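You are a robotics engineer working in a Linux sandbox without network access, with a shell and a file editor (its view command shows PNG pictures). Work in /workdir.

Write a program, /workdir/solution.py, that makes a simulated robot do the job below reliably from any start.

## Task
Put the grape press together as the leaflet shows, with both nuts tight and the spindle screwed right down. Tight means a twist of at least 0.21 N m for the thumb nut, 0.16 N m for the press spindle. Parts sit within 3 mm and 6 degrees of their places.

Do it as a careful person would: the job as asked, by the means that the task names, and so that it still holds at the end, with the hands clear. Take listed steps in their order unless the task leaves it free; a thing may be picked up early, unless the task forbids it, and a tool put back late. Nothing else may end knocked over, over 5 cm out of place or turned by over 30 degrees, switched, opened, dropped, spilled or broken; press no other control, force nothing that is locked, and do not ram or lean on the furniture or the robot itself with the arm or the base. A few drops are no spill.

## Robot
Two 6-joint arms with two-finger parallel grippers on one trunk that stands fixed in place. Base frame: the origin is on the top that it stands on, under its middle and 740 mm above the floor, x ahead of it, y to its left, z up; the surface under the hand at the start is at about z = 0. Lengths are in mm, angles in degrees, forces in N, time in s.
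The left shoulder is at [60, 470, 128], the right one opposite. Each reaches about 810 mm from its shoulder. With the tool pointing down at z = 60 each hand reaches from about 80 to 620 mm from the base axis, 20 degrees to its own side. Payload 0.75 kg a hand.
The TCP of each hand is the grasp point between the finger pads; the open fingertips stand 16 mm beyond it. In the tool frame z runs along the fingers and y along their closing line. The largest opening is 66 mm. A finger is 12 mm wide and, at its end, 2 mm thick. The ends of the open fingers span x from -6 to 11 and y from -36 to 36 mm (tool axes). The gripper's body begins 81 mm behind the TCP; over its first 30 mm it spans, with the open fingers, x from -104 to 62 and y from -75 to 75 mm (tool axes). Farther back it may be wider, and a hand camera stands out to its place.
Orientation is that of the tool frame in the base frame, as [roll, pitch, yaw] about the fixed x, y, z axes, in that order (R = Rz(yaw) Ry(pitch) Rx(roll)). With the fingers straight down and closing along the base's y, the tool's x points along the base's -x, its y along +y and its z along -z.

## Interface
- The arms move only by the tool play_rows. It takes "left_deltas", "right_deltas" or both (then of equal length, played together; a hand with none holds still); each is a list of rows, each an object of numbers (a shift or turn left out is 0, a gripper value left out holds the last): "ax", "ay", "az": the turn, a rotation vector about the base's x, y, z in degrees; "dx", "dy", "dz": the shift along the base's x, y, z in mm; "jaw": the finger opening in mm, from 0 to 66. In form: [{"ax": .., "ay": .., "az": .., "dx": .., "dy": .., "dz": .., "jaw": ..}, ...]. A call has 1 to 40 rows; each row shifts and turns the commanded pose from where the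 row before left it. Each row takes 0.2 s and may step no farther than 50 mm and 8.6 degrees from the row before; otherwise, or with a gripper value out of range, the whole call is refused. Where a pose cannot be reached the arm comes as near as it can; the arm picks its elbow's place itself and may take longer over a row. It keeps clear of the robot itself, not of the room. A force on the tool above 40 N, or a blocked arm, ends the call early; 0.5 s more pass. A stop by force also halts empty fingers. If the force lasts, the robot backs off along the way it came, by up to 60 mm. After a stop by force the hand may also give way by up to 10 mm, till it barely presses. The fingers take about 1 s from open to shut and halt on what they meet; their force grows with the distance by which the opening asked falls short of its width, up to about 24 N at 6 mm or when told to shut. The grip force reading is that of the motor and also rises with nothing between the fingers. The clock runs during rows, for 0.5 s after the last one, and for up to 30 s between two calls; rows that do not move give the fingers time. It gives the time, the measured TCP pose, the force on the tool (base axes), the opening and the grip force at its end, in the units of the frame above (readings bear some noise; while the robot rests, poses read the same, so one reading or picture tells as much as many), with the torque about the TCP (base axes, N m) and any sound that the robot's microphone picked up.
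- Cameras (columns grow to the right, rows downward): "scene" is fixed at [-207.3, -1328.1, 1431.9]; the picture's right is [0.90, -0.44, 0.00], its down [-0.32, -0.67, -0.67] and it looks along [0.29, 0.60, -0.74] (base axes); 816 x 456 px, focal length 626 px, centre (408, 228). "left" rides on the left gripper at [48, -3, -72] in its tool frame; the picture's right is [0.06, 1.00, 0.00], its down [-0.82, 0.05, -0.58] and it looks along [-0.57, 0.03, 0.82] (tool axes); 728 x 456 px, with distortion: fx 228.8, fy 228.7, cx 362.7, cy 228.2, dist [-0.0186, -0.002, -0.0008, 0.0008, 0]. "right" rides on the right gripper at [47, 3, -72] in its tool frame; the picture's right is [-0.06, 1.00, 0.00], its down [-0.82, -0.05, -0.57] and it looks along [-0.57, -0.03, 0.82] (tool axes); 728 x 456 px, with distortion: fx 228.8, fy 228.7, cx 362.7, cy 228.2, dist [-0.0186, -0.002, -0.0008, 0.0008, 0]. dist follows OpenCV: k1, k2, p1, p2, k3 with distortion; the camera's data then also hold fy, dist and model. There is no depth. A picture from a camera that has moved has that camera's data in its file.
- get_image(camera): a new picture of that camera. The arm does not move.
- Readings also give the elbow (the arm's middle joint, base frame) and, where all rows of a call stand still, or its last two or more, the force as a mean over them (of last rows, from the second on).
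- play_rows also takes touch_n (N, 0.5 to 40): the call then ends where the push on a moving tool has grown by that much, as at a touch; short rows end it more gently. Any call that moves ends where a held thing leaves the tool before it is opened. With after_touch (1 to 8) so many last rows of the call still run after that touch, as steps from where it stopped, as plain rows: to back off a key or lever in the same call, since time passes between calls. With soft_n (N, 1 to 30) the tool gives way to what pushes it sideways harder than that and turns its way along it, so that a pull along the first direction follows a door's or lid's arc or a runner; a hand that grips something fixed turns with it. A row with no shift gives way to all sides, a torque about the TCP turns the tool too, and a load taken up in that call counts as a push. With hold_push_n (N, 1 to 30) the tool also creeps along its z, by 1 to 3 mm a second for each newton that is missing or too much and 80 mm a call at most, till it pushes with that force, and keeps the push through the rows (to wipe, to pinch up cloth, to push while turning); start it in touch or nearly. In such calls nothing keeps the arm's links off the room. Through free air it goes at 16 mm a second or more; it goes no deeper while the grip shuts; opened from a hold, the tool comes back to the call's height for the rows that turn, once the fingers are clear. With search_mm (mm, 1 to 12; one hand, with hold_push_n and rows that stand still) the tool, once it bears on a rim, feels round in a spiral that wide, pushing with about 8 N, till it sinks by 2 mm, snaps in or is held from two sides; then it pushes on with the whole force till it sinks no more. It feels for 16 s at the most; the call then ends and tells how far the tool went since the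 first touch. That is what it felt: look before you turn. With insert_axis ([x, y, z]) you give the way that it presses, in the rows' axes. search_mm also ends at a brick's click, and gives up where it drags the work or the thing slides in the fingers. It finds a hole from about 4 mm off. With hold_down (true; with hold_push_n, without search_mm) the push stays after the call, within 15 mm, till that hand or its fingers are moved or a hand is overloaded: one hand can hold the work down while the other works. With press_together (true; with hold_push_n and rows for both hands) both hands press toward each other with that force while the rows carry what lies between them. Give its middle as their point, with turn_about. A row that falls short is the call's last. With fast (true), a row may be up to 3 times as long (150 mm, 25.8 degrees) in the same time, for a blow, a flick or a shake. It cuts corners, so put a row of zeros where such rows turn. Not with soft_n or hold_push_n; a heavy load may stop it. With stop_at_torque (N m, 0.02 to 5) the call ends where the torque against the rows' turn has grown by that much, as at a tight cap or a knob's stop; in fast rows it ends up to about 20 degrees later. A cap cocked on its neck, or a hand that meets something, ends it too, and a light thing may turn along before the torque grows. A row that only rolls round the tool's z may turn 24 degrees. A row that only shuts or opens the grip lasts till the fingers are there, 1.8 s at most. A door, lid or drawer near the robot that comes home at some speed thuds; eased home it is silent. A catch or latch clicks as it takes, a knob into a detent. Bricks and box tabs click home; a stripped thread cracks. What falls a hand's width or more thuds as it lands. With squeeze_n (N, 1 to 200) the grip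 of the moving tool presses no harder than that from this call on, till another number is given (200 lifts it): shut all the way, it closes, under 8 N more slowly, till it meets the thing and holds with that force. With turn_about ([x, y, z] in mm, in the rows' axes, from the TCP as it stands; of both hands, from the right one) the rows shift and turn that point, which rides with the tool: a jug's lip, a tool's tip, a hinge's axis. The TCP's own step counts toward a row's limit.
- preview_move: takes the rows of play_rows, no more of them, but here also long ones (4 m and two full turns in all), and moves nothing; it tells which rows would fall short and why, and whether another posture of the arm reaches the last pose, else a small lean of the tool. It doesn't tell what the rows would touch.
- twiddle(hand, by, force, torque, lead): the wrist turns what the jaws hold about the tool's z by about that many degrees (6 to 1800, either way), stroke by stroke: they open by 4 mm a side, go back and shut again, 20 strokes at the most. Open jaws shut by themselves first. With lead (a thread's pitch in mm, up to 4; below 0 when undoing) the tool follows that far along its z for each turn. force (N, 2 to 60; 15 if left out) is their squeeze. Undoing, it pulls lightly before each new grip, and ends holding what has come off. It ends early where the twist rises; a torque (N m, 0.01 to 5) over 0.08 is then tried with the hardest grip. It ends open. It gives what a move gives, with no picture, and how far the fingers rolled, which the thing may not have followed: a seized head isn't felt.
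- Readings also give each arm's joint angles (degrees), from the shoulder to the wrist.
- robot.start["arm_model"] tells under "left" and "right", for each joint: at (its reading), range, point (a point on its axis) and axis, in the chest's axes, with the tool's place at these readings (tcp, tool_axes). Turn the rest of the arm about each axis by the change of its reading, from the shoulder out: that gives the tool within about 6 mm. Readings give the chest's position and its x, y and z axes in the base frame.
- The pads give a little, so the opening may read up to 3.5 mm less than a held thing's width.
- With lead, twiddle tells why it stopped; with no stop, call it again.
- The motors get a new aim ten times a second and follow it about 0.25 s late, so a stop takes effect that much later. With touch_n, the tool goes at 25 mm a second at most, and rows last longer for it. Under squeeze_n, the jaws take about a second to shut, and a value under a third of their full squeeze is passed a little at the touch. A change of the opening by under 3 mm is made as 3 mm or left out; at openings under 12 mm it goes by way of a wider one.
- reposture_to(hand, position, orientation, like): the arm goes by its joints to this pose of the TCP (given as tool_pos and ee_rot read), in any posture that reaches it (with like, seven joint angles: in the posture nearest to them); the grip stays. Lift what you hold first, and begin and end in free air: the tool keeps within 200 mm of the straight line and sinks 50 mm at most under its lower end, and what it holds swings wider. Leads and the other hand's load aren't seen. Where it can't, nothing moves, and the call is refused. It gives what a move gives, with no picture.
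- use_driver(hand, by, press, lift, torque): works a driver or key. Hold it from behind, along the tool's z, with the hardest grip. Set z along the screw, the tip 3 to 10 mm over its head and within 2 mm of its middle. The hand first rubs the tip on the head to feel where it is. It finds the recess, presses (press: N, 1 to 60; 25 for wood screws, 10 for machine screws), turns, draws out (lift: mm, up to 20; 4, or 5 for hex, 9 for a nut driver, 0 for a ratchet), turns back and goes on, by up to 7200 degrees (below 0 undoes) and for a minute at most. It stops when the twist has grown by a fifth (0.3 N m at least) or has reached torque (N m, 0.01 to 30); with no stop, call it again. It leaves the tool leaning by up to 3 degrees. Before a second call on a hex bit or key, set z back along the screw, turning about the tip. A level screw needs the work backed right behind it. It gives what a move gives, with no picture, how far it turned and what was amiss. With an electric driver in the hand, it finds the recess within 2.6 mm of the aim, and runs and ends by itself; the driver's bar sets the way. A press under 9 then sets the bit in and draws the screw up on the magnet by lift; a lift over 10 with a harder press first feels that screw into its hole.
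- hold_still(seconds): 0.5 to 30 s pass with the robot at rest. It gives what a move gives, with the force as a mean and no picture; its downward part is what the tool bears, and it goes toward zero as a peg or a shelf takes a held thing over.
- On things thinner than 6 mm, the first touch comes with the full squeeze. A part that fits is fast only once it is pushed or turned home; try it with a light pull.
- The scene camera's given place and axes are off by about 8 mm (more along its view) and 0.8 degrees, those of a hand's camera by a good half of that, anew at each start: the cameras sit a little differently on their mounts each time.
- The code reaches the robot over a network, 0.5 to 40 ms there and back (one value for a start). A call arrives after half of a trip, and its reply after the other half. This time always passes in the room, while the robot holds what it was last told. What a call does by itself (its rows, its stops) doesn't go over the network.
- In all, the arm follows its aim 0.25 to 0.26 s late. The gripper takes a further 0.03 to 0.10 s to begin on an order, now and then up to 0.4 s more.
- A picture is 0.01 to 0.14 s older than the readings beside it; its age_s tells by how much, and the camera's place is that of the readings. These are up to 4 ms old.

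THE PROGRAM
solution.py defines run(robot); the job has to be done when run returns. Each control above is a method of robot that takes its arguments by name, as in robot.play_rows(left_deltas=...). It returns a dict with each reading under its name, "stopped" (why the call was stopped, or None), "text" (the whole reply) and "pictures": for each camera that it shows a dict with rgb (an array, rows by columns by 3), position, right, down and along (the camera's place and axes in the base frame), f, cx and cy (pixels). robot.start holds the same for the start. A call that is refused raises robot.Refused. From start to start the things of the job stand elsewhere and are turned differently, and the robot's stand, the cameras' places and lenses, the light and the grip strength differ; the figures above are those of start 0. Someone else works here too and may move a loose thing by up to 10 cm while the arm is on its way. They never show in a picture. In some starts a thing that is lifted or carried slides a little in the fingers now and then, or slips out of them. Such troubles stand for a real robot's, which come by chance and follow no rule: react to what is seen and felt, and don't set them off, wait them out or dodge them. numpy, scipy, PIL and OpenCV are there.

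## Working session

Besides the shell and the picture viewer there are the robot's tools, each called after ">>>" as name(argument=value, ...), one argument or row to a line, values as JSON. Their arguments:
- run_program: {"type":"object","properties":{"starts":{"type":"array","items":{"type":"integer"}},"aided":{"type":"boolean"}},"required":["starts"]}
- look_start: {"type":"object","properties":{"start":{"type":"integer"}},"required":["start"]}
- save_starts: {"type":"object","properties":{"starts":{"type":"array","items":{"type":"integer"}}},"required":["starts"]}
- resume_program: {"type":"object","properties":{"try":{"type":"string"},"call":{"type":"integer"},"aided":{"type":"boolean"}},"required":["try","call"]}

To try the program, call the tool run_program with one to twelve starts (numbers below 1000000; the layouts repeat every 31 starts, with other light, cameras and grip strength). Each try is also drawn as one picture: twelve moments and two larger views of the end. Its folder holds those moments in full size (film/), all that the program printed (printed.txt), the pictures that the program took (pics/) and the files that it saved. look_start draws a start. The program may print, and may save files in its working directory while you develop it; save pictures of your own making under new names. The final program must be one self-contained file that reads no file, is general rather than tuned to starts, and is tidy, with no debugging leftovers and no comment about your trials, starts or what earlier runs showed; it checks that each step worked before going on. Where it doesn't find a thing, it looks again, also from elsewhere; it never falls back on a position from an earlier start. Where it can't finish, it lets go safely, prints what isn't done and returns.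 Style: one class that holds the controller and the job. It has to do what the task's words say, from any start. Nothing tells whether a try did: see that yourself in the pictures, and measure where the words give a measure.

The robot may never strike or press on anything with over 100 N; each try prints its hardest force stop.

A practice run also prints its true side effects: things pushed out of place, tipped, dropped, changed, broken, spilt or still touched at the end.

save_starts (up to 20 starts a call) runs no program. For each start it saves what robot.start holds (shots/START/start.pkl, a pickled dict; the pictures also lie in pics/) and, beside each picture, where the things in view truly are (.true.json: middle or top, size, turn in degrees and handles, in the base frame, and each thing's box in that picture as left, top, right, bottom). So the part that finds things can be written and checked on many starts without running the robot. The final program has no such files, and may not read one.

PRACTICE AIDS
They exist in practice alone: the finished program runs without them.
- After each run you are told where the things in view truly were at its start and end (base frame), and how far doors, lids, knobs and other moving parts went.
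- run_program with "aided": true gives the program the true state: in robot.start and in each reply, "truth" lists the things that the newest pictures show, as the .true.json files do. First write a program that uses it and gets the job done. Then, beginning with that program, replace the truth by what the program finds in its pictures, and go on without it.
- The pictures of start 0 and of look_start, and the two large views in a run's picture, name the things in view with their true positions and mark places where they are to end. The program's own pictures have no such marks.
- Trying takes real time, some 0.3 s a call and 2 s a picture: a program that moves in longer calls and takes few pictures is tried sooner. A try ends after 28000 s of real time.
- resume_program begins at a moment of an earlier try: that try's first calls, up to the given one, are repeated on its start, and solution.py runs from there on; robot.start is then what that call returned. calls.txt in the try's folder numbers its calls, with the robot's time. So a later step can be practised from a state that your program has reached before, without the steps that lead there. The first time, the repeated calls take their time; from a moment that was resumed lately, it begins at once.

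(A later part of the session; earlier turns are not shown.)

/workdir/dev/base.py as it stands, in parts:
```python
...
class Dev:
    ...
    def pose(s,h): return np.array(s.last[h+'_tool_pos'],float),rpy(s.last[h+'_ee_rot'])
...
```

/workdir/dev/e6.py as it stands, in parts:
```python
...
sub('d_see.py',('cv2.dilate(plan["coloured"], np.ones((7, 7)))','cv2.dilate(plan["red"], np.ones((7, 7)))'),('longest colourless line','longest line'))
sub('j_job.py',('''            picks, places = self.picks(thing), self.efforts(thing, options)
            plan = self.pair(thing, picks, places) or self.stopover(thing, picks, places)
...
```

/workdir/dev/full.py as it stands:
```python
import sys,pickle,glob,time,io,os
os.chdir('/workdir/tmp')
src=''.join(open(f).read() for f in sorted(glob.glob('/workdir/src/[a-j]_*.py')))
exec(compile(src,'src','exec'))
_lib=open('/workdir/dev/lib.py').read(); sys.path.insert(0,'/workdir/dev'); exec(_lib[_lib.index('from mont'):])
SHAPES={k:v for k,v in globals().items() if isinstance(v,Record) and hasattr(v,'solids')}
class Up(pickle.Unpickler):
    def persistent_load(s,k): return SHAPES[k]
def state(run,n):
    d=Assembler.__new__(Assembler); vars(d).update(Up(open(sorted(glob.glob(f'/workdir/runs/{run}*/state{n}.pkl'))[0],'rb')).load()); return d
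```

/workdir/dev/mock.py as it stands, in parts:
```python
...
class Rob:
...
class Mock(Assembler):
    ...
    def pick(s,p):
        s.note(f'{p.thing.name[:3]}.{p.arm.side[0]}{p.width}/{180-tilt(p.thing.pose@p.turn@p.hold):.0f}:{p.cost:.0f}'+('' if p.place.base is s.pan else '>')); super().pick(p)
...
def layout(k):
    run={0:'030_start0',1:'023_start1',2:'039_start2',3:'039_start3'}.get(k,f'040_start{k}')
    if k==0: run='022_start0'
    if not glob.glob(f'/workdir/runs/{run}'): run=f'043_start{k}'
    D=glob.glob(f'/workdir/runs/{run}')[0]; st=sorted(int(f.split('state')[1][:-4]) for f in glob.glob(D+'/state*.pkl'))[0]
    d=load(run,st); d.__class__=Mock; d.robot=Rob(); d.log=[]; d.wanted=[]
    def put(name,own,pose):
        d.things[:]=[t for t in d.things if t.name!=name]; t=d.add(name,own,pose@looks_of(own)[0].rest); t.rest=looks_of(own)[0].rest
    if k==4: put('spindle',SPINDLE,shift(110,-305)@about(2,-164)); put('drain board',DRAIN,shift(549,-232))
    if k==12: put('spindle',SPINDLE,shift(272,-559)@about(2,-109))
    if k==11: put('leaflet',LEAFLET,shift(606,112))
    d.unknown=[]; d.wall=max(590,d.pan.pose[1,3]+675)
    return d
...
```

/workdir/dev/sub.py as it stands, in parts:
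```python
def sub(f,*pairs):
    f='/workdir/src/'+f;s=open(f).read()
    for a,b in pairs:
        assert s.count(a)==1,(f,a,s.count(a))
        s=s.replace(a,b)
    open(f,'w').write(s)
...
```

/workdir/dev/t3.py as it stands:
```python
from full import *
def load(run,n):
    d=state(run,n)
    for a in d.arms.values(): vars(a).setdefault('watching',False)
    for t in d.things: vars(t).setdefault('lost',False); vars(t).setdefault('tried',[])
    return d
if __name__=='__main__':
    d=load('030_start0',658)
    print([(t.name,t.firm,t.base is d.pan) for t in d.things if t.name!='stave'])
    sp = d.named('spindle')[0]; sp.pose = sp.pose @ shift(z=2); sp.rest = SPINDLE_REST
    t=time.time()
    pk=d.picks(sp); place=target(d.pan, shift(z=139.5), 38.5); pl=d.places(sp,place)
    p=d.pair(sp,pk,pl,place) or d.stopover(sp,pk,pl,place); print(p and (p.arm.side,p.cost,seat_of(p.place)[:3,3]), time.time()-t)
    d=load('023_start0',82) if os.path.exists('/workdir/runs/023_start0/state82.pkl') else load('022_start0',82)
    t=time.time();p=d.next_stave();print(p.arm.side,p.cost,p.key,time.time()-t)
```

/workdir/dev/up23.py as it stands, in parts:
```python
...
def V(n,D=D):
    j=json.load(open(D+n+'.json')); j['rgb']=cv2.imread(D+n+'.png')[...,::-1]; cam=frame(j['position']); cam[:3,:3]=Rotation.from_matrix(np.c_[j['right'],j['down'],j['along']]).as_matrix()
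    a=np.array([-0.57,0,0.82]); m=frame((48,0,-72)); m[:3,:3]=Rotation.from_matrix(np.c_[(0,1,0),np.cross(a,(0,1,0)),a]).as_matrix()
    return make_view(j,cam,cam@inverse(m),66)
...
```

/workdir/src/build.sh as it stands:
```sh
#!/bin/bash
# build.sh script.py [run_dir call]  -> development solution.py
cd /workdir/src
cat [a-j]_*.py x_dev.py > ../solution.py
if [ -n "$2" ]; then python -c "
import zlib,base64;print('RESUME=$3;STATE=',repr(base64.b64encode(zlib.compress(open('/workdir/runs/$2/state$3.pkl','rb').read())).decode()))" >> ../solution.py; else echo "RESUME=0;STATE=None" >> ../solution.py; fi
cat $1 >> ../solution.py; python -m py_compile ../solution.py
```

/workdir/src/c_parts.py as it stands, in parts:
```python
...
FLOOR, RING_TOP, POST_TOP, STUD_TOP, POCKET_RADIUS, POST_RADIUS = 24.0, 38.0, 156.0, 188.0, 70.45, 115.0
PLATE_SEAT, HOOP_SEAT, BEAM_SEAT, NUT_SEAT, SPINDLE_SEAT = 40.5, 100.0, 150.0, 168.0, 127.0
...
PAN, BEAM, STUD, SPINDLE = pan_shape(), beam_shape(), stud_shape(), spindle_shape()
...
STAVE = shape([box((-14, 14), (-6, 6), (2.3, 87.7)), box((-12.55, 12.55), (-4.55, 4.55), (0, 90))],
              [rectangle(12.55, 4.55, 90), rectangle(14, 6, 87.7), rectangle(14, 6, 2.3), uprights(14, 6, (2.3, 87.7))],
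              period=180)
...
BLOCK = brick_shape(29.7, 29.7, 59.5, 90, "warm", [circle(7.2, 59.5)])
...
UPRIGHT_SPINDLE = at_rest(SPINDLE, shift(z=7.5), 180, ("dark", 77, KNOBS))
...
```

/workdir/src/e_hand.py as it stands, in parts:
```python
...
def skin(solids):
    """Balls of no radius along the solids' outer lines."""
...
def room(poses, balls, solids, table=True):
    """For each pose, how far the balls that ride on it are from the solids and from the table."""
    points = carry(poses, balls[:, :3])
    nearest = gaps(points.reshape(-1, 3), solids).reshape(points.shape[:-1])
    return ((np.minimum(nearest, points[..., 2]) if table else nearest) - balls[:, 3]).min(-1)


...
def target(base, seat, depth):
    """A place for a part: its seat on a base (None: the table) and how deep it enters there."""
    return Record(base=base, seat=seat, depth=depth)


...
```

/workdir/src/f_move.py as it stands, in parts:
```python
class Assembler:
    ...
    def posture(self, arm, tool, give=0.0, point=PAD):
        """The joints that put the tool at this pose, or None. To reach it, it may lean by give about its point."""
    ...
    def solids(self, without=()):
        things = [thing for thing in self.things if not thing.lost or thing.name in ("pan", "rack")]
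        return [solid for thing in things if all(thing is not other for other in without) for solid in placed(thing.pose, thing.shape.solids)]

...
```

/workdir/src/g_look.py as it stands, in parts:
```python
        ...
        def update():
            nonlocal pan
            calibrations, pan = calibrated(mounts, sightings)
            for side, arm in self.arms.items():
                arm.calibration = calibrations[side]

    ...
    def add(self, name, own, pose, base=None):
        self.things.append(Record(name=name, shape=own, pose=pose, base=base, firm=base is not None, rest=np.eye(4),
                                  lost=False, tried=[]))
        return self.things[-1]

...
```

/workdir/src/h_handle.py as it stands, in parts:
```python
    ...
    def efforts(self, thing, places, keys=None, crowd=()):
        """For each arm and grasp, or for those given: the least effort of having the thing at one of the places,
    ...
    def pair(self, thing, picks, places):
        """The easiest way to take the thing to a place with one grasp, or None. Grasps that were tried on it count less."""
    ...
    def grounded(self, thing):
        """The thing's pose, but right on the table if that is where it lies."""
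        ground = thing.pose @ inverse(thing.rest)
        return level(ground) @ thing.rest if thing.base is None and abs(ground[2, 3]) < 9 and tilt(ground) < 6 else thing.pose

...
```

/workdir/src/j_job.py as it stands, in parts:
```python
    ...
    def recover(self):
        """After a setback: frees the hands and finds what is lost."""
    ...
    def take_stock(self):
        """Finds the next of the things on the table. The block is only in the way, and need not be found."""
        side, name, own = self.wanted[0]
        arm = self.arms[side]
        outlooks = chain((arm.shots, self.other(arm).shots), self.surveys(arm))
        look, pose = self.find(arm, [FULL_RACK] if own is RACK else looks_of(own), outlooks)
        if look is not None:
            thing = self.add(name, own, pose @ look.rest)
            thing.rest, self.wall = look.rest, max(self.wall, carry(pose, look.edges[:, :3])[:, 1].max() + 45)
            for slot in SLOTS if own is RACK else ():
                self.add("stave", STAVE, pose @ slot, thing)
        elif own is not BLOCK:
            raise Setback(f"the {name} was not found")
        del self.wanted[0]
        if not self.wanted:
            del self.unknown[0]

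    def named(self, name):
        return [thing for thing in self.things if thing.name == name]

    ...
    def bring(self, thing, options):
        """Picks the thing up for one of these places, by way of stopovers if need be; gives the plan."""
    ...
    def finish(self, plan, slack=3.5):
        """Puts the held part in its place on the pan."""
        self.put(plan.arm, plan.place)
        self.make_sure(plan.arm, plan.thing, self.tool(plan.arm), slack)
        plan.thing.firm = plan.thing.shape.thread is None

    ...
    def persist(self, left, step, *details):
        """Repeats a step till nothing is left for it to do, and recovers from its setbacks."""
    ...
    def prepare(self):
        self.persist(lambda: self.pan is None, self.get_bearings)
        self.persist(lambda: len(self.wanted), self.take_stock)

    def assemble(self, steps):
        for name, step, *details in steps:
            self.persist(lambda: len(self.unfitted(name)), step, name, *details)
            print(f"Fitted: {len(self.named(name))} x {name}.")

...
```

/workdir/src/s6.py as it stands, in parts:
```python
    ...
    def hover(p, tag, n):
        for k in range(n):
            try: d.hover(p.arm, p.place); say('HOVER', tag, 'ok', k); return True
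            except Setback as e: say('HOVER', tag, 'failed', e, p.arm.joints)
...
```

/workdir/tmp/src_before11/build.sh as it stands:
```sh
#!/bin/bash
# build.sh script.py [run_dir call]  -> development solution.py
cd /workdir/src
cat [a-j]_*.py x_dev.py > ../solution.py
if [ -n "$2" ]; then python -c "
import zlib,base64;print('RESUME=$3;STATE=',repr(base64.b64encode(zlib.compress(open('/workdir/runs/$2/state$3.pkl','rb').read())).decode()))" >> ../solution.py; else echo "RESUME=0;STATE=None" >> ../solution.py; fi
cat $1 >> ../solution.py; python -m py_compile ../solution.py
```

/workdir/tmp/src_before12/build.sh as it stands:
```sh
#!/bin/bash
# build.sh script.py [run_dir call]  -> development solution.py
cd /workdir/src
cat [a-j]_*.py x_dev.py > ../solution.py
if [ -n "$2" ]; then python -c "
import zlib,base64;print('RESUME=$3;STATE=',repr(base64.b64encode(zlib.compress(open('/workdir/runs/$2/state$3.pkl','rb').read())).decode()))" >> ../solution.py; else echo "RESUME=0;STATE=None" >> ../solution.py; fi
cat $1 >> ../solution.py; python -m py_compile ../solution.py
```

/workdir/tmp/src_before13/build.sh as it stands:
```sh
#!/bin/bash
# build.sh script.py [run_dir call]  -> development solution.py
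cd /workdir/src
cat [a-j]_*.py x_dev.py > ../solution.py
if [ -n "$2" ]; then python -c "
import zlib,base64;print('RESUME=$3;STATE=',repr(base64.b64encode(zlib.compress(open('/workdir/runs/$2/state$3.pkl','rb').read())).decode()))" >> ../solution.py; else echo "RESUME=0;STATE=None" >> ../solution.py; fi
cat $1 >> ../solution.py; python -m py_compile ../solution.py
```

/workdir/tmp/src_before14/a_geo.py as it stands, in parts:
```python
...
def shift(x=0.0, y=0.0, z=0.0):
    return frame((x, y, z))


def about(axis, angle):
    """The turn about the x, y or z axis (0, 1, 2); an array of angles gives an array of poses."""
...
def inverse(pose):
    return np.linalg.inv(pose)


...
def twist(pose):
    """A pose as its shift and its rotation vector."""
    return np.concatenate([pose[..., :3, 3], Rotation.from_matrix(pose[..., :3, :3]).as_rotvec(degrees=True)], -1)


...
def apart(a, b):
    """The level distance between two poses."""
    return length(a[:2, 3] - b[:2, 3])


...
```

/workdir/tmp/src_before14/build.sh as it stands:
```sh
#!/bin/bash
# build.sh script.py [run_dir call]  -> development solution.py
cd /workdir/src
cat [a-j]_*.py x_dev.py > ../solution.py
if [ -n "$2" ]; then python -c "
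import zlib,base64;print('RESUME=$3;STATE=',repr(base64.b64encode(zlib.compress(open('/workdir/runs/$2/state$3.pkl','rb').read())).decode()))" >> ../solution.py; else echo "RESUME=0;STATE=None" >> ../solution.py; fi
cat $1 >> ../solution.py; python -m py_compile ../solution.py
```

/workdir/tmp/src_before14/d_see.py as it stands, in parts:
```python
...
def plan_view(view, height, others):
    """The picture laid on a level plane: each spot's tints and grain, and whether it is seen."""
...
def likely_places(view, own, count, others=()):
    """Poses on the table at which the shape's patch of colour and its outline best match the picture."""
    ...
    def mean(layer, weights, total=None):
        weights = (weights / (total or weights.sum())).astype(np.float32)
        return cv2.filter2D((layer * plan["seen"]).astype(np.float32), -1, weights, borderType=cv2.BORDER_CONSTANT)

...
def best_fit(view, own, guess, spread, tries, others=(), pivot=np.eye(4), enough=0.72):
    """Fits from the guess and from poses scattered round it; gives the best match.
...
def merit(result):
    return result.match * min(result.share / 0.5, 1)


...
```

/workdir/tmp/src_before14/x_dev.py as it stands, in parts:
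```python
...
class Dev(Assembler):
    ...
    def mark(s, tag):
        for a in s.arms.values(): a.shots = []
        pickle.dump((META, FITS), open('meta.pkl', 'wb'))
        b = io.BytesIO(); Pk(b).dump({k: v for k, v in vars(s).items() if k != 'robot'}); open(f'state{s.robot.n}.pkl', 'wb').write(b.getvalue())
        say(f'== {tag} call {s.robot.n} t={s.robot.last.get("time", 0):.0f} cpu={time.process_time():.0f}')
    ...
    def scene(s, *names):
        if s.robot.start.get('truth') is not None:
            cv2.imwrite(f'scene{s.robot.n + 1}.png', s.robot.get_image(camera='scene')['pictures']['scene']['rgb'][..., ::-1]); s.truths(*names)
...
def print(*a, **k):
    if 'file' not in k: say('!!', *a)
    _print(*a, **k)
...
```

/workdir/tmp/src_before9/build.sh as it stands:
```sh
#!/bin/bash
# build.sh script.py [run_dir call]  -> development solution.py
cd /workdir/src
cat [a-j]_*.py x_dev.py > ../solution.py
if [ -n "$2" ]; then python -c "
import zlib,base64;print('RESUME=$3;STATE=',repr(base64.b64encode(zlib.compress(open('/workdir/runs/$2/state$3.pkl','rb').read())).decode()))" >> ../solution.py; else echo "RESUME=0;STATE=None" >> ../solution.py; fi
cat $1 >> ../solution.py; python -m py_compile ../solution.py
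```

```bash
cd /workdir; ls runs | tail -8; grep -i -n "block" runs/051_start54/log.txt | head; python - <<'E'
import pickle,sys
sys.path.insert(0,'/workdir/dev')
import numpy as np
M,F=pickle.load(open('/workdir/runs/051_start54/meta.pkl','rb'))
print(len(F), [type(x).__name__ for x in F[0]])
from collections import Counter
print(Counter(f[2] for f in F))
E
```

```text
049_start22
049_start23
049_start24
049_start25
051_start17
051_start23
051_start48
051_start54
336 ['int', 'ndarray', 'str', 'ndarray', 'ndarray', 'float64', 'ndarray']
Counter({'BLOCK': 153, 'FULL_RACK': 28, 'PAN': 26, 'NUT': 26, 'HOOP': 20, 'group': 19, 'BEAM': 18, 'PLATE': 15, 'DRAIN': 14, 'UPRIGHT_SPINDLE': 10, 'LYING_SPINDLE': 4, 'LEAFLET': 3})
```

```bash
cd /workdir; grep -n "FITS" -B2 -A6 src/x_dev.py | head -40; python - <<'E'
import pickle,sys
import numpy as np
np.set_printoptions(precision=0,suppress=True,linewidth=200)
M,F=pickle.load(open('/workdir/runs/051_start54/meta.pkl','rb'))
B=[f for f in F if f[2]=='BLOCK']
B.sort(key=lambda f:-f[5])
for f in B[:14]: print(f[0], f[4][:3,3], round(float(f[5]),2))
print([ (f[0],f[4][:3,3].round(),round(float(f[5]),2)) for f in F if f[2]=='UPRIGHT_SPINDLE'])
E
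sed -n 1,12p runs/051_start54/log.txt | cut -c1-200; grep -n "STOCK" -A6 src/*.py | grep -v "self\." | head -14
```

```text
27-class Up(pickle.Unpickler):
28-    def persistent_load(s, k): return SHAPES[k]
29:_best_fit = best_fit; FITS = []; CUR = Record(n=0)
30-def best_fit(view, own, guess, spread, tries, *a, **k):
31-    r = _best_fit(view, own, guess, spread, tries, *a, **k)
32-    name = next((k for k, v in SHAPES.items() if v is own), 'group')
33-    if r.pose is not None:
34:        FITS.append((view.n, own.edges[::1] if name == 'group' else None, name, view.pose, r.pose, r.match, guess))
35-        if CUR.n: say('    fit', view.n, name, f'{r.match:.2f}/{r.share:.2f}', 'd', twist(inverse(guess) @ r.pose), 'at', r.pose[:3, 3])
36-    elif CUR.n: say('    fit', view.n, name, 'none')
37-    return r
38-class Dev(Assembler):
39-    def snap(s, arm):
40-        shot = super().snap(arm); shot.n = s.robot.n; p = shot.picture
--
50-    def mark(s, tag):
51-        for a in s.arms.values(): a.shots = []
52:        pickle.dump((META, FITS), open('meta.pkl', 'wb'))
53-        b = io.BytesIO(); Pk(b).dump({k: v for k, v in vars(s).items() if k != 'robot'}); open(f'state{s.robot.n}.pkl', 'wb').write(b.getvalue())
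54-        say(f'== {tag} call {s.robot.n} t={s.robot.last.get("time", 0):.0f} cpu={time.process_time():.0f}')
55-    def pick(s, p):
56-        say(s.robot.n, 'pick', p.thing.name, p.arm.side, 'at', p.thing.pose[:3, 3], 'w', p.width, 'tilt', round(180 - tilt(p.thing.pose @ p.hold)), 'cost', round(p.cost, 1), 'to', seat_of(p.place)[:3, 3])
57-        super().pick(p); say(s.robot.n, '  gap', p.arm.gap)
58-    def sight(s, arm, base):
--
109-        say(traceback.format_exc()); print('FAILED', d.robot.n, repr(e))
110-    finally:
111:        pickle.dump((META, FITS), open('meta.pkl', 'wb')); pickle.dump(JOINTS, open('joints.pkl', 'wb')); d.mark('end')
75 [ 476. -219.    1.] 0.47
136 [747. 125.   0.] 0.46
101 [ 482. -223.    0.] 0.42
105 [ 487. -213.   -0.] 0.42
10 [747. 124.   0.] 0.41
17 [ 479. -254.   -1.] 0.4
79 [ 499. -209.   -2.] 0.4
93 [ 492. -238.   -1.] 0.39
75 [ 500. -209.   -2.] 0.39
85 [ 489. -214.   -2.] 0.39
107 [ 470. -192.    0.] 0.39
113 [ 498. -211.   -2.] 0.39
107 [ 494. -212.    1.] 0.39
109 [ 469. -199.    1.] 0.39
[(17, array([ -15., -569.,   -0.]), 0.24), (17, array([ -39., -720.,   -0.]), 0.15), (17, array([  -4., -640.,    0.]), 0.19), (19, array([ 245., -534.,   -1.]), 0.56), (21, array([ 332., -352.,   -0.]), 0.49), (21, array([ 351., -256.,   -0.]), 0.21), (23, array([ 541., -216.,   -0.]), 0.23), (179, array([ 246., -533.,   -1.]), 0.65), (179, array([ 247., -533.,   -1.]), 0.66), (179, array([ 202., -496.,   -0.]), 0.3)]
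1 reposture_to  | 
3 reposture_to  | 
== stock call 181 t=397 cpu=131
thing pan [ 286.1 -155.     0.    -0.    -0.  -178.5]
thing leaflet [ 595.3 -130.1    0.5    0.1   -0.    -3. ]
thing rack [ 292.4 -359.3    0.5   -0.4    0.7  -91.4]
thing rack [261.8 149.4   0.2  -0.    0.2 -90.5]
thing hoop [444.2 112.3  -0.3   0.5   0.4  -4.3]
thing beam [543.2 334.   -1.7   0.7   0.6 -14.9]
thing thumb nut [117.2  52.3  -2.1   0.1   0.2  -3.5]
thing thumb nut [292.5 291.1  -2.3  -0.3  -0.8  -0.9]
thing pressing plate [ 504.6 -452.9   -0.4    0.1    0.2    5.1]
src/e_hand.py:135:STOCK = (("right", "rack", RACK), ("left", "rack", RACK), ("left", "hoop", HOOP), ("left", "beam", BEAM),
src/e_hand.py-136-         ("left", "thumb nut", NUT), ("left", "thumb nut", NUT), ("right", "pressing plate", PLATE),
src/e_hand.py-137-         ("right", "block", BLOCK), ("right", "spindle", SPINDLE), ("right", "drain board", DRAIN))
--
src/f_move.py-12-                                  aim=None, sure=False, held=None, grip=None, parked=False, watching=False, shots=[])
src/f_move.py-13-                     for side, pose in SHOULDER.items()}
```

```bash
cd /workdir; ls runs/051_start54 | head -30 | tr '\n' ' '; grep -n "def likely_places" -A32 src/d_see.py; grep -n "def colour\|def tints\|\"warm\"" src/d_see.py | head; cat dev/up23.py | head -30
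```

```text
calls.txt film film.png joints.pkl log.txt meta.pkl pics printed.txt scene200.png solution.py state181.pkl state199.pkl state200.pkl state219.pkl state237.pkl trace.txt v10.png v101.png v103.png v105.png v107.png v109.png v111.png v113.png v115.png v117.png v119.png v12.png v121.png v123.png 145:def likely_places(view, own, count, others=()):
146-    """Poses on the table at which the shape's patch of colour and its outline best match the picture."""
147-    tint, height, patch = own.patch
148-    plan = plan_view(view, height, others)
149-    if plan is None:
150-        return []
151-
152-    def mean(layer, weights, total=None):
153-        weights = (weights / (total or weights.sum())).astype(np.float32)
154-        return cv2.filter2D((layer * plan["seen"]).astype(np.float32), -1, weights, borderType=cv2.BORDER_CONSTANT)
155-
156-    reach = int(max(length(pose[:2, 3]) + length(half[:2]) for pose, half, _ in patch) / PLAN_STEP) + 8
157-    grid = np.mgrid[-reach:reach + 1, -reach:reach + 1, 0:1].reshape(3, -1).T * PLAN_STEP
158-    yaws = np.arange(-own.period / 2, own.period / 2, 180 / reach) if own.period else [0.0]
159-    scores = []
160-    for yaw in yaws:
161-        figure, body = (gaps(carry(shift(z=z) @ about(2, -yaw), grid), solids).reshape(2 * reach + 1, -1)
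162-                        for z, solids in ((0, patch), (height - 2, own.solids)))
163-        inner, outer, rim = figure < -1, (figure > 3) & (figure < 13), grain(np.clip(0.5 - body / PLAN_STEP, 0, 1))
164-        seen = mean(1, inner)
165-        score = mean(plan[tint], inner) - 0.5 * mean(plan[tint if tint in ("dark", "pale") else "coloured"], outer)
166-        score += sum(mean(part(plan["grain"]), part(rim), np.abs(rim).sum()) for part in (np.real, np.imag))
167-        scores.append(score / np.maximum(seen, 0.8) * (seen > 0.4) * (mean(plan[tint], inner) > 0.3))
168-    scores, places = np.array(scores), []
169-    while len(places) < count and scores.max() > 0.7:
170-        turn, row, column = np.unravel_index(scores.argmax(), scores.shape)
171-        spot = plan["spots"][row, column]
172-        place = shift(*spot) @ about(2, yaws[turn])
173-        places += [place] * fits_in(own, place, others)
174-        alike = np.abs(wrapped(np.subtract(yaws, yaws[turn]), own.period or 360)) < 40
175-        scores[alike[:, None, None] & (length(plan["spots"] - spot) < 20)] = 0
176-    return places
177-
from t3 import *
import json
np.set_printoptions(precision=1,suppress=True,linewidth=200)
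D='/workdir/runs/049_start23/pics/'
def V(n,D=D):
    j=json.load(open(D+n+'.json')); j['rgb']=cv2.imread(D+n+'.png')[...,::-1]; cam=frame(j['position']); cam[:3,:3]=Rotation.from_matrix(np.c_[j['right'],j['down'],j['along']]).as_matrix()
    a=np.array([-0.57,0,0.82]); m=frame((48,0,-72)); m[:3,:3]=Rotation.from_matrix(np.c_[(0,1,0),np.cross(a,(0,1,0)),a]).as_matrix()
    return make_view(j,cam,cam@inverse(m),66)
UP=at_rest(SPINDLE,np.eye(4),180,("dark",BAR_HEIGHT,[drum(7.5,FLAT,shift(0,y)) for y in (-48,48)]))
if __name__=='__main__':
  ims=[]
  for n in (122,192,194,196,309):
    v=V(f'{n}_right'); b=max((best_fit(v,BLOCK,g,(15,15,15,4,4,10),20) for g in likely_places(v,BLOCK,5)),key=merit,default=NO_FIT)
    print(n,'block',round(b.match,2),b.pose is not None and twist(b.pose))
    if b.match<.5: continue
    v.pose=level(b.pose)@inverse(b.pose)@v.pose; v.eye=v.pose[:3,3]; b.pose=level(b.pose)
    o=placed(b.pose,BLOCK.solids); im=cv2.imread(D+f'{n}_right.png')
    gs=likely_places(v,UP,3); print('   guesses',[(g[:2,3],round(heading(g[:,0]))) for g in gs], 'with block',len(likely_places(v,UP,3,o)))
    for g in gs:
        r=best_fit(v,UP,g,(15,15,5,6,6,10),20,o,shift(z=70),.9); print('   ',round(r.match,2),round(r.share,2),r.pose is not None and (twist(inverse(b.pose)@r.pose),carry(inverse(b.pose)@r.pose,(0,0,70))))
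```

View /workdir/runs/051_start54/v179.png

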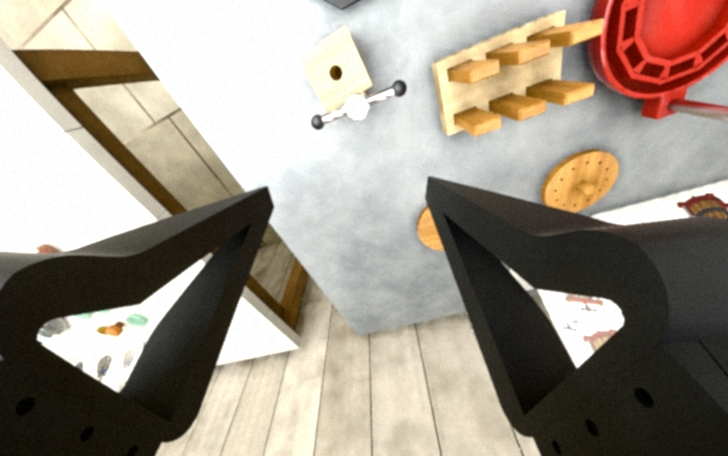

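```bash
cd /workdir; grep -n "def plan_view" -A30 src/d_see.py; grep -n "def make_view" -A22 src/d_see.py; python - <<'E'
import cv2,numpy as np
im=cv2.imread('/workdir/runs/051_start54/v179.png')[...,::-1]
for n,(x,y) in dict(block=(345,50),block2=(322,75),table=(390,130),table2=(280,90),rack=(500,90),drain=(560,190)).items(): print(n,im[y-2:y+3,x-2:x+3].reshape(-1,3).mean(0).round())
E
```

```text
122:def plan_view(view, height, others):
123-    """The picture laid on a level plane: each spot's tints and grain, and whether it is seen."""
124-    pixels = project(view, np.dstack([PLAN, np.full(PLAN.shape[:2], height)]))
125-    seen = in_sight(view, pixels) & (length(PLAN - view.eye[:2]) < 1.7 * (view.eye[2] - height))
126-    if seen.sum() < 200:
127-        return None
128-    rows, columns = (np.flatnonzero(seen.any(axis)) for axis in (1, 0))
129-    window = slice(rows[0], rows[-1] + 1), slice(columns[0], columns[-1] + 1)
130-    pixels, seen = pixels[window], seen[window]
131-    colour = sample(view.image, pixels) + 4
132-    tints = colour[seen] / colour[seen].mean(1, keepdims=True)
133-    colour /= np.median(tints[np.ptp(tints, axis=1) <= np.median(np.ptp(tints, axis=1))], axis=0)
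134-    red, green, blue = np.moveaxis(colour, -1, 0)
135-    reddish = np.clip((1 - green / red - 0.42) / 0.12, 0, 1)
136-    coloured = np.clip((1 - blue / red - 0.11) / 0.1, 0, 1)
137-    ground = cv2.morphologyEx(cv2.blur(red * seen, (3, 3)), cv2.MORPH_CLOSE, np.ones((17, 17), np.uint8)) + 1
138-    slope = grain(np.log(colour))
139-    return dict(spots=PLAN[window], seen=seen * (1 - sample(covered(view, others).astype(np.float32), pixels)),
140-                red=reddish, warm=coloured * (1 - reddish), coloured=coloured, grain=slope / (np.abs(slope) + 0.003),
141-                dark=np.clip((1 - red / ground - 0.12) / 0.4, 0, 1) * (1 - coloured),
142-                pale=np.clip((red / np.median(red[seen]) - 1.15) / 0.2, 0, 1) * (1 - coloured))
143-
144-
145-def likely_places(view, own, count, others=()):
146-    """Poses on the table at which the shape's patch of colour and its outline best match the picture."""
147-    tint, height, patch = own.patch
148-    plan = plan_view(view, height, others)
149-    if plan is None:
150-        return []
151-
152-    def mean(layer, weights, total=None):
12:def make_view(picture, camera, tool, gap):
13-    view = Record(pose=camera, eye=camera[:3, 3], image=cv2.GaussianBlur(picture["rgb"].astype(np.float32), (0, 0), 0.6),
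14-                  focal=np.array([picture["f"], picture.get("fy", picture["f"])]),
15-                  centre=np.array([picture["cx"], picture["cy"]]), lens=picture.get("dist", np.zeros(5)))
16-    cover = np.zeros(view.image.shape[:2], np.uint8)
17-    for finger in finger_shadow(gap):
18-        local = carry(inverse(camera) @ tool, finger)
19-        pixels = local[:, :2] / np.maximum(local[:, 2:], 2) * view.focal + view.centre
20-        cv2.fillConvexPoly(cover, cv2.convexHull(pixels.astype(np.int32)), 1)
21-    cover[[0, -1]] = cover[:, [0, -1]] = 1
22-    view.free = cv2.dilate(cover, np.ones((5, 5), np.uint8)) == 0
23-    return view
24-
25-
26-def project(view, points):
27-    local = (points - view.eye) @ view.pose[:3, :3]
28-    x, y = np.clip(np.moveaxis(local[..., :2] / np.maximum(local[..., 2:], 1e-3), -1, 0), -2.4, 2.4)
29-    k1, k2, p1, p2 = view.lens[:4]
30-    square = x * x + y * y
31-    radial = 1 + k1 * square + k2 * square ** 2
32-    return view.centre + view.focal * np.stack([x * radial + 2 * p1 * x * y + p2 * (square + 2 * x * x),
33-                                                y * radial + 2 * p2 * x * y + p1 * (square + 2 * y * y)], -1)
34-
block [253. 254. 237.]
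block2 [254. 254. 236.]
table [232. 236. 232.]
table2 [254. 254. 254.]
rack [197. 170. 125.]
drain [254. 194. 107.]
```

```bash
cd /workdir/dev; python - <<'E'
from sub import sub
sub('d_see.py',("""                red=reddish, warm=coloured * (1 - reddish), coloured=coloured, grain=slope / (np.abs(slope) + 0.003),
""","""                red=reddish, warm=coloured * (1 - reddish), coloured=coloured, grain=slope / (np.abs(slope) + 0.003),
                cream=np.clip((1 - blue / red - 0.02) / 0.04, 0, 1) * (1 - reddish),
"""))
E
cat > cream.py <<'E'
from up23 import *
import copy,os
C=copy.copy(BLOCK); C.patch=("cream",)+tuple(BLOCK.patch[1:])
for run in sys.argv[1:]:
    D=f'/workdir/runs/{run}/pics/'; ns=sorted(f[:-4] for f in os.listdir(D) if f.endswith('right.png'))[0:5]
    out=[]
    for own in (BLOCK,C):
        rs=[best_fit(v,own,g,(15,15,3,1,1,10),3,enough=.72) for v in (V(n,D) for n in ns) for g in likely_places(v,own,3)]
        rs.sort(key=merit,reverse=True); out.append([(r.pose[:2,3].round().astype(int).tolist(),round(float(merit(r)),2)) for r in rs[:2] if r.pose is not None])
    print(run,ns[0],*out,flush=True)
E
(timeout 200 python cream.py 051_start54 051_start23 049_start16 049_start17 049_start18 049_start19 > ../tmp/c1.txt 2>&1 &); timeout 200 python cream.py 049_start20 049_start21 049_start22 049_start24 049_start25 051_start48; sleep 3; cat ../tmp/c1.txt
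```

```text
049_start20 000_right [([291, -502], 0.88), ([216, -380], 0.55)] [([291, -502], 0.88), ([-1, -598], 0.36)]
049_start21 000_right [([334, -350], 0.61), ([303, -554], 0.56)] [([311, -543], 0.44), ([319, -487], 0.42)]
049_start22 000_right [([295, -474], 0.91), ([289, -471], 0.85)] [([295, -474], 0.91), ([289, -471], 0.85)]
049_start24 000_right [([291, -453], 0.89), ([290, -453], 0.85)] [([291, -453], 0.89), ([290, -453], 0.85)]
049_start25 000_right [([292, -306], 0.92), ([300, -305], 0.91)] [([292, -306], 0.92), ([300, -305], 0.91)]
051_start48 000_right [([309, -419], 0.74), ([310, -422], 0.72)] [([309, -419], 0.74), ([310, -422], 0.72)]
051_start54 000_right [([247, -293], 0.59), ([565, -199], 0.4)] [([247, -293], 0.59), ([264, -297], 0.46)]
051_start23 000_right [([489, -380], 0.43), ([583, -191], 0.41)] [([218, -513], 0.64), ([489, -380], 0.43)]
049_start16 000_right [([271, -578], 0.95), ([271, -576], 0.9)] [([271, -578], 0.95), ([271, -576], 0.9)]
049_start17 000_right [([304, -409], 0.87), ([300, -414], 0.84)] [([304, -409], 0.87), ([300, -414], 0.84)]
049_start18 000_right [([272, -446], 0.83), ([265, -447], 0.78)] [([272, -446], 0.83), ([265, -447], 0.78)]
049_start19 000_right [([220, -330], 0.59), ([186, -345], 0.51)] [([285, -519], 0.73), ([285, -520], 0.72)]
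```

```bash
cd /workdir/dev; grep -n "def looks_of" -A8 ../src/*.py; cat > cream2.py <<'E'
from up23 import *
import copy,os
C=copy.copy(BLOCK); C.patch=("cream",)+tuple(BLOCK.patch[1:])
D=f'/workdir/runs/051_start54/pics/'; ns=sorted(f[:-4] for f in os.listdir(D) if f.endswith('right.png'))
for n in ns[:6]+ns[-32:]:
    v=V(n,D); rs=[best_fit(v,C,g,(15,15,3,1,1,10),3,enough=.72) for g in likely_places(v,C,3) if apart(g,shift(207,-542))<60]
    if rs: print(n,[(r.pose[:2,3].round().astype(int).tolist(),round(float(merit(r)),2)) for r in rs[:2] if r.pose is not None])
E
timeout 200 python cream2.py
```

```text
../src/e_hand.py:130:def looks_of(own):
../src/e_hand.py-131-    """The ways in which a loose shape may lie on the table."""
../src/e_hand.py-132-    return LYING_STAVES if own is STAVE else [LYING_SPINDLE, UPRIGHT_SPINDLE] if own is SPINDLE else [own]
../src/e_hand.py-133-
../src/e_hand.py-134-
../src/e_hand.py-135-STOCK = (("right", "rack", RACK), ("left", "rack", RACK), ("left", "hoop", HOOP), ("left", "beam", BEAM),
../src/e_hand.py-136-         ("left", "thumb nut", NUT), ("left", "thumb nut", NUT), ("right", "pressing plate", PLATE),
../src/e_hand.py-137-         ("right", "block", BLOCK), ("right", "spindle", SPINDLE), ("right", "drain board", DRAIN))
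212_right [([223, -531], 0.53)]
```

```bash
cd /workdir/dev; cat > cream3.py <<'E'
from up23 import *
import copy,os
C=copy.copy(BLOCK); C.patch=("cream",)+tuple(BLOCK.patch[1:])
D=f'/workdir/runs/051_start54/pics/'; ns=sorted(f[:-4] for f in os.listdir(D) if f.endswith('right.png')); print(ns[:8],ns[-8:])
ims=[]
for n in [ns[1],ns[2]]+[n for n in ns if n[:3] in('179','178','180')]:
    v=V(n,D); p=plan_view(v,59.5,()); 
    print(n,[g[:2,3].round() for g in likely_places(v,C,5)])
    r=best_fit(v,BLOCK,shift(207,-542),(15,15,5,2,2,30),60); print(merit(r),r.pose is not None and twist(r.pose))
    im=cv2.imread(D+n+'.png'); c=cv2.resize((p['cream']*p['seen']*255).astype(np.uint8),(456,456))
    ims.append(np.hstack([im,np.dstack([c]*3)]))
cv2.imwrite('/workdir/tmp/cream.png',np.vstack(ims))
E
timeout 200 python cream3.py
```

```text
['000_right', '020_right', '022_right', '025_right', '027_right', '054_right', '057_right', '060_right'] ['157_right', '159_right', '174_right', '177_right', '190_right', '192_right', '212_right', '214_right']
020_right [array([ -14., -600.]), array([ 565., -198.]), array([ 244., -291.]), array([  -2., -744.]), array([  64., -699.])]
0.3901490870549529 [ 211.2 -538.8   -0.2    0.1   -3.4   12.8]
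022_right [array([ 583., -201.]), array([ 265., -297.]), array([ 481., -390.]), array([ 148., -699.]), array([ 445., -237.])]
0.3165197490629191 [ 205.2 -521.7    1.6    0.3    0.4   -6.5]
```

View /workdir/tmp/cream.png

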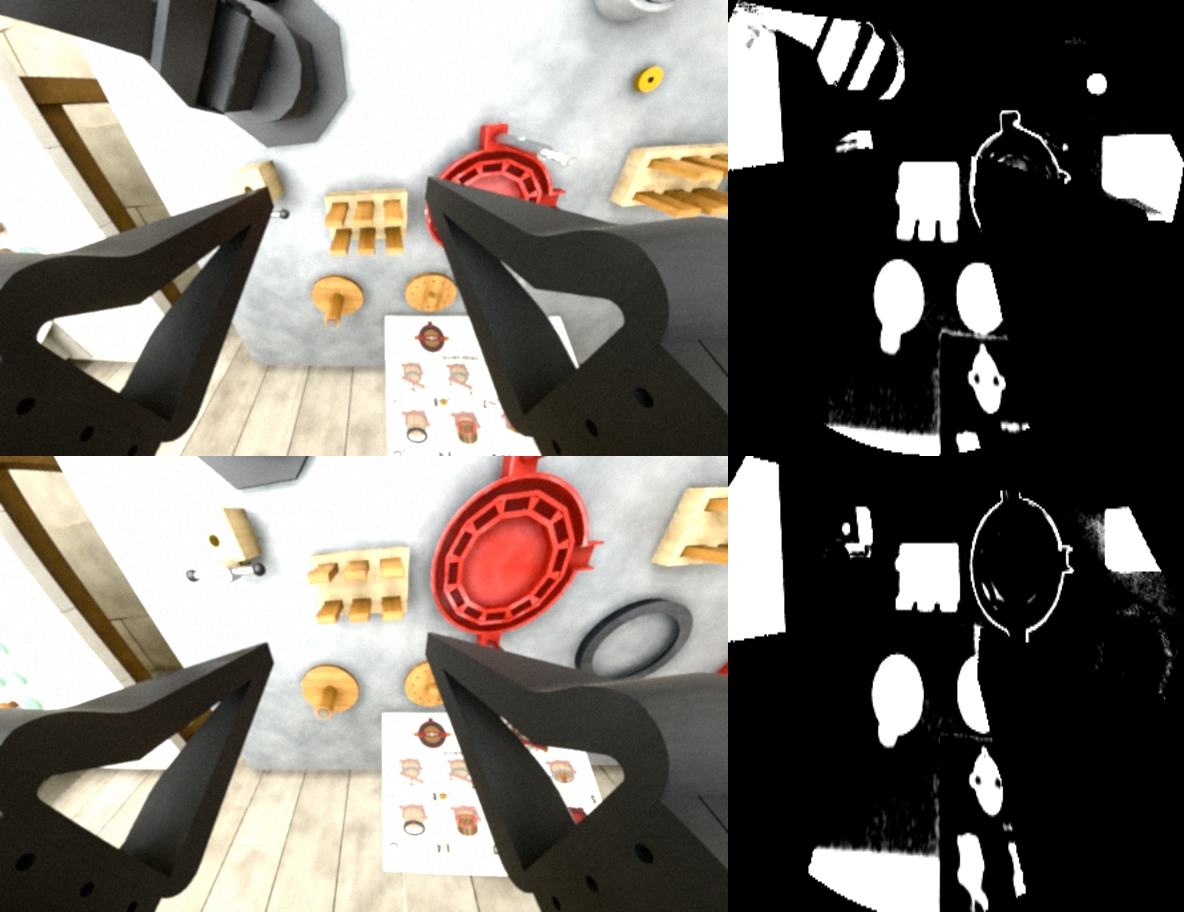

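```bash
cd /workdir/dev; python - <<'E'
from sub import sub
sub('d_see.py',("""                cream=np.clip((1 - blue / red - 0.02) / 0.04, 0, 1) * (1 - reddish),
""",""))
sub('j_job.py',("""                self.add("stave", STAVE, pose @ slot, thing)
""","""                self.add("stave", STAVE, pose @ slot, thing)
            if look is UPRIGHT_SPINDLE and not self.named("block"):   # strong light may wash out the block that bears it
                self.add("block", BLOCK, pose)
"""))
E
sed -i 's/d.log=\[\]; d.wanted=\[\]$/d.log=[]; d.wanted=[]; d.mishaps=(Setback,Rob.Refused); d.lever=lambda arm:(True,.5)/' mock.py
cat > ../src/s7.py <<'E'
MOST_TRIES = 4
def script(d):
    d.prepare(); d.mark('stock'); CUR.n = 1
    for t in d.things:
        if t.name != 'stave': say('thing', t.name, twist(t.pose))
    steps = d.steps()
    hoop, beam = d.named('hoop')[0], d.named('beam')[0]
    def hoop_on():
        p = d.bring(hoop, [target(d.pan, shift(z=38), 0)]); d.put(p.arm, p.place); hoop.firm = True
    d.persist(lambda: not hoop.firm, hoop_on); d.mark('hoop')
    seat = target(d.pan, shift(z=BEAM_SEAT), STUD_TOP - BEAM_SEAT)
    def elbow(pose, key, turn):
        return d.posture(d.arms[key[0]], pose @ turn @ BEAM.grasps[key[1]].pose)[2]
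    picks, places, best = d.picks(beam), d.efforts(beam, [seat]), []
    for x, y, yaw in product((413, 433, 453), (100, 120, 140), (-81, -60, -100)):
        stop = target(None, shift(x, y) @ about(2, yaw), 0)
        p = d.pair(beam, picks, d.efforts(beam, [stop], picks))
        if p and room(stop.seat, skin(BEAM.solids), d.solids([beam]), table=False) > 8:
            best += [(abs(elbow(stop.seat, k, v[1]) - 29), len(best), stop) for k, v in d.efforts(beam, [stop], places).items() if k[0] == 'right']
    try:
        stop = min(best, key=lambda b: b[0])[2]; say('stop', twist(stop.seat))
        def to_stop():
            picks = d.picks(beam); p = d.pair(beam, picks, d.efforts(beam, [stop], picks)); d.pick(p); d.put(p.arm, p.place)
        d.persist(lambda: apart(beam.pose, stop.seat) > 10, to_stop); d.mark('stopover')
        picks, places = d.picks(beam), d.efforts(beam, [seat])
        keys = {k: elbow(d.grounded(beam), k, picks[k][1]) for k in picks if k in places and k[0] == 'right'}; say('elbows', keys)
        key = min(keys, key=lambda k: abs(keys[k] - 28)); p = d.pair(beam, {key: picks[key]}, places); d.pick(p)
        for k in range(3):
            try: d.hover(p.arm, p.place); say('HOVER ok', k); break
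            except Setback as e: say('HOVER failed', e, p.arm.joints)
        d.finish(p)
    except (Setback, ValueError) as e:
        say('SETBACK', e); d.recover()
    d.assemble(steps[4:5])
    thing = d.named('spindle')[0]
    d.persist(lambda: thing.base is not d.pan, d.fit_screw, 'spindle', (0,), BEAM_SEAT + 28); d.scene('spindle', 'bar', 'pan')
E
cat > t7s.py <<'E'
from mock import *
import full
class Refused(Exception): pass
for run,n in (('051_start23',101),('051_start54',181)):
    d=load(run,n); d.__class__=Mock; d.robot=Rob(); d.log=[]; d.mishaps=(Setback,Rob.Refused)
    if not d.named('block'): d.add('block',BLOCK,d.named('spindle')[0].pose@inverse(d.named('spindle')[0].rest))
    d.prepare=lambda:None; d.mark=lambda t:None; d.scene=lambda *a:None
    g=dict(vars(full)); g.update(say=lambda *a:(a[0]!='thing') and print(*a),CUR=Record(n=0)); exec(open('/workdir/src/s7.py').read(),g)
    g['script'](d); print(' '.join(d.log))
E
timeout 300 python t7s.py 2>&1 | tail -20
```

```text
stop [413. 100.   0.   0.   0. -81.]
elbows {('right', 3): np.float64(27.790878129166583), ('right', 10): np.float64(40.79340289517181)}
HOVER ok 0
Fitted: 1 x beam.
hoo.l19/19:3 bea.l32/1:0> bea.r32/30:11 spi.r9/52:2
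stop [413. 100.   0.   0.   0. -81.]
elbows {('right', 3): np.float64(27.890416594697193), ('right', 10): np.float64(40.90200878934655)}
HOVER ok 0
Fitted: 1 x beam.
hoo.l19/19:3 bea.l32/1:0> bea.r32/30:11 spi.r9/52:3
```

```bash
cd /workdir/src && ./build.sh s7.py
```

```text
(no output)
```

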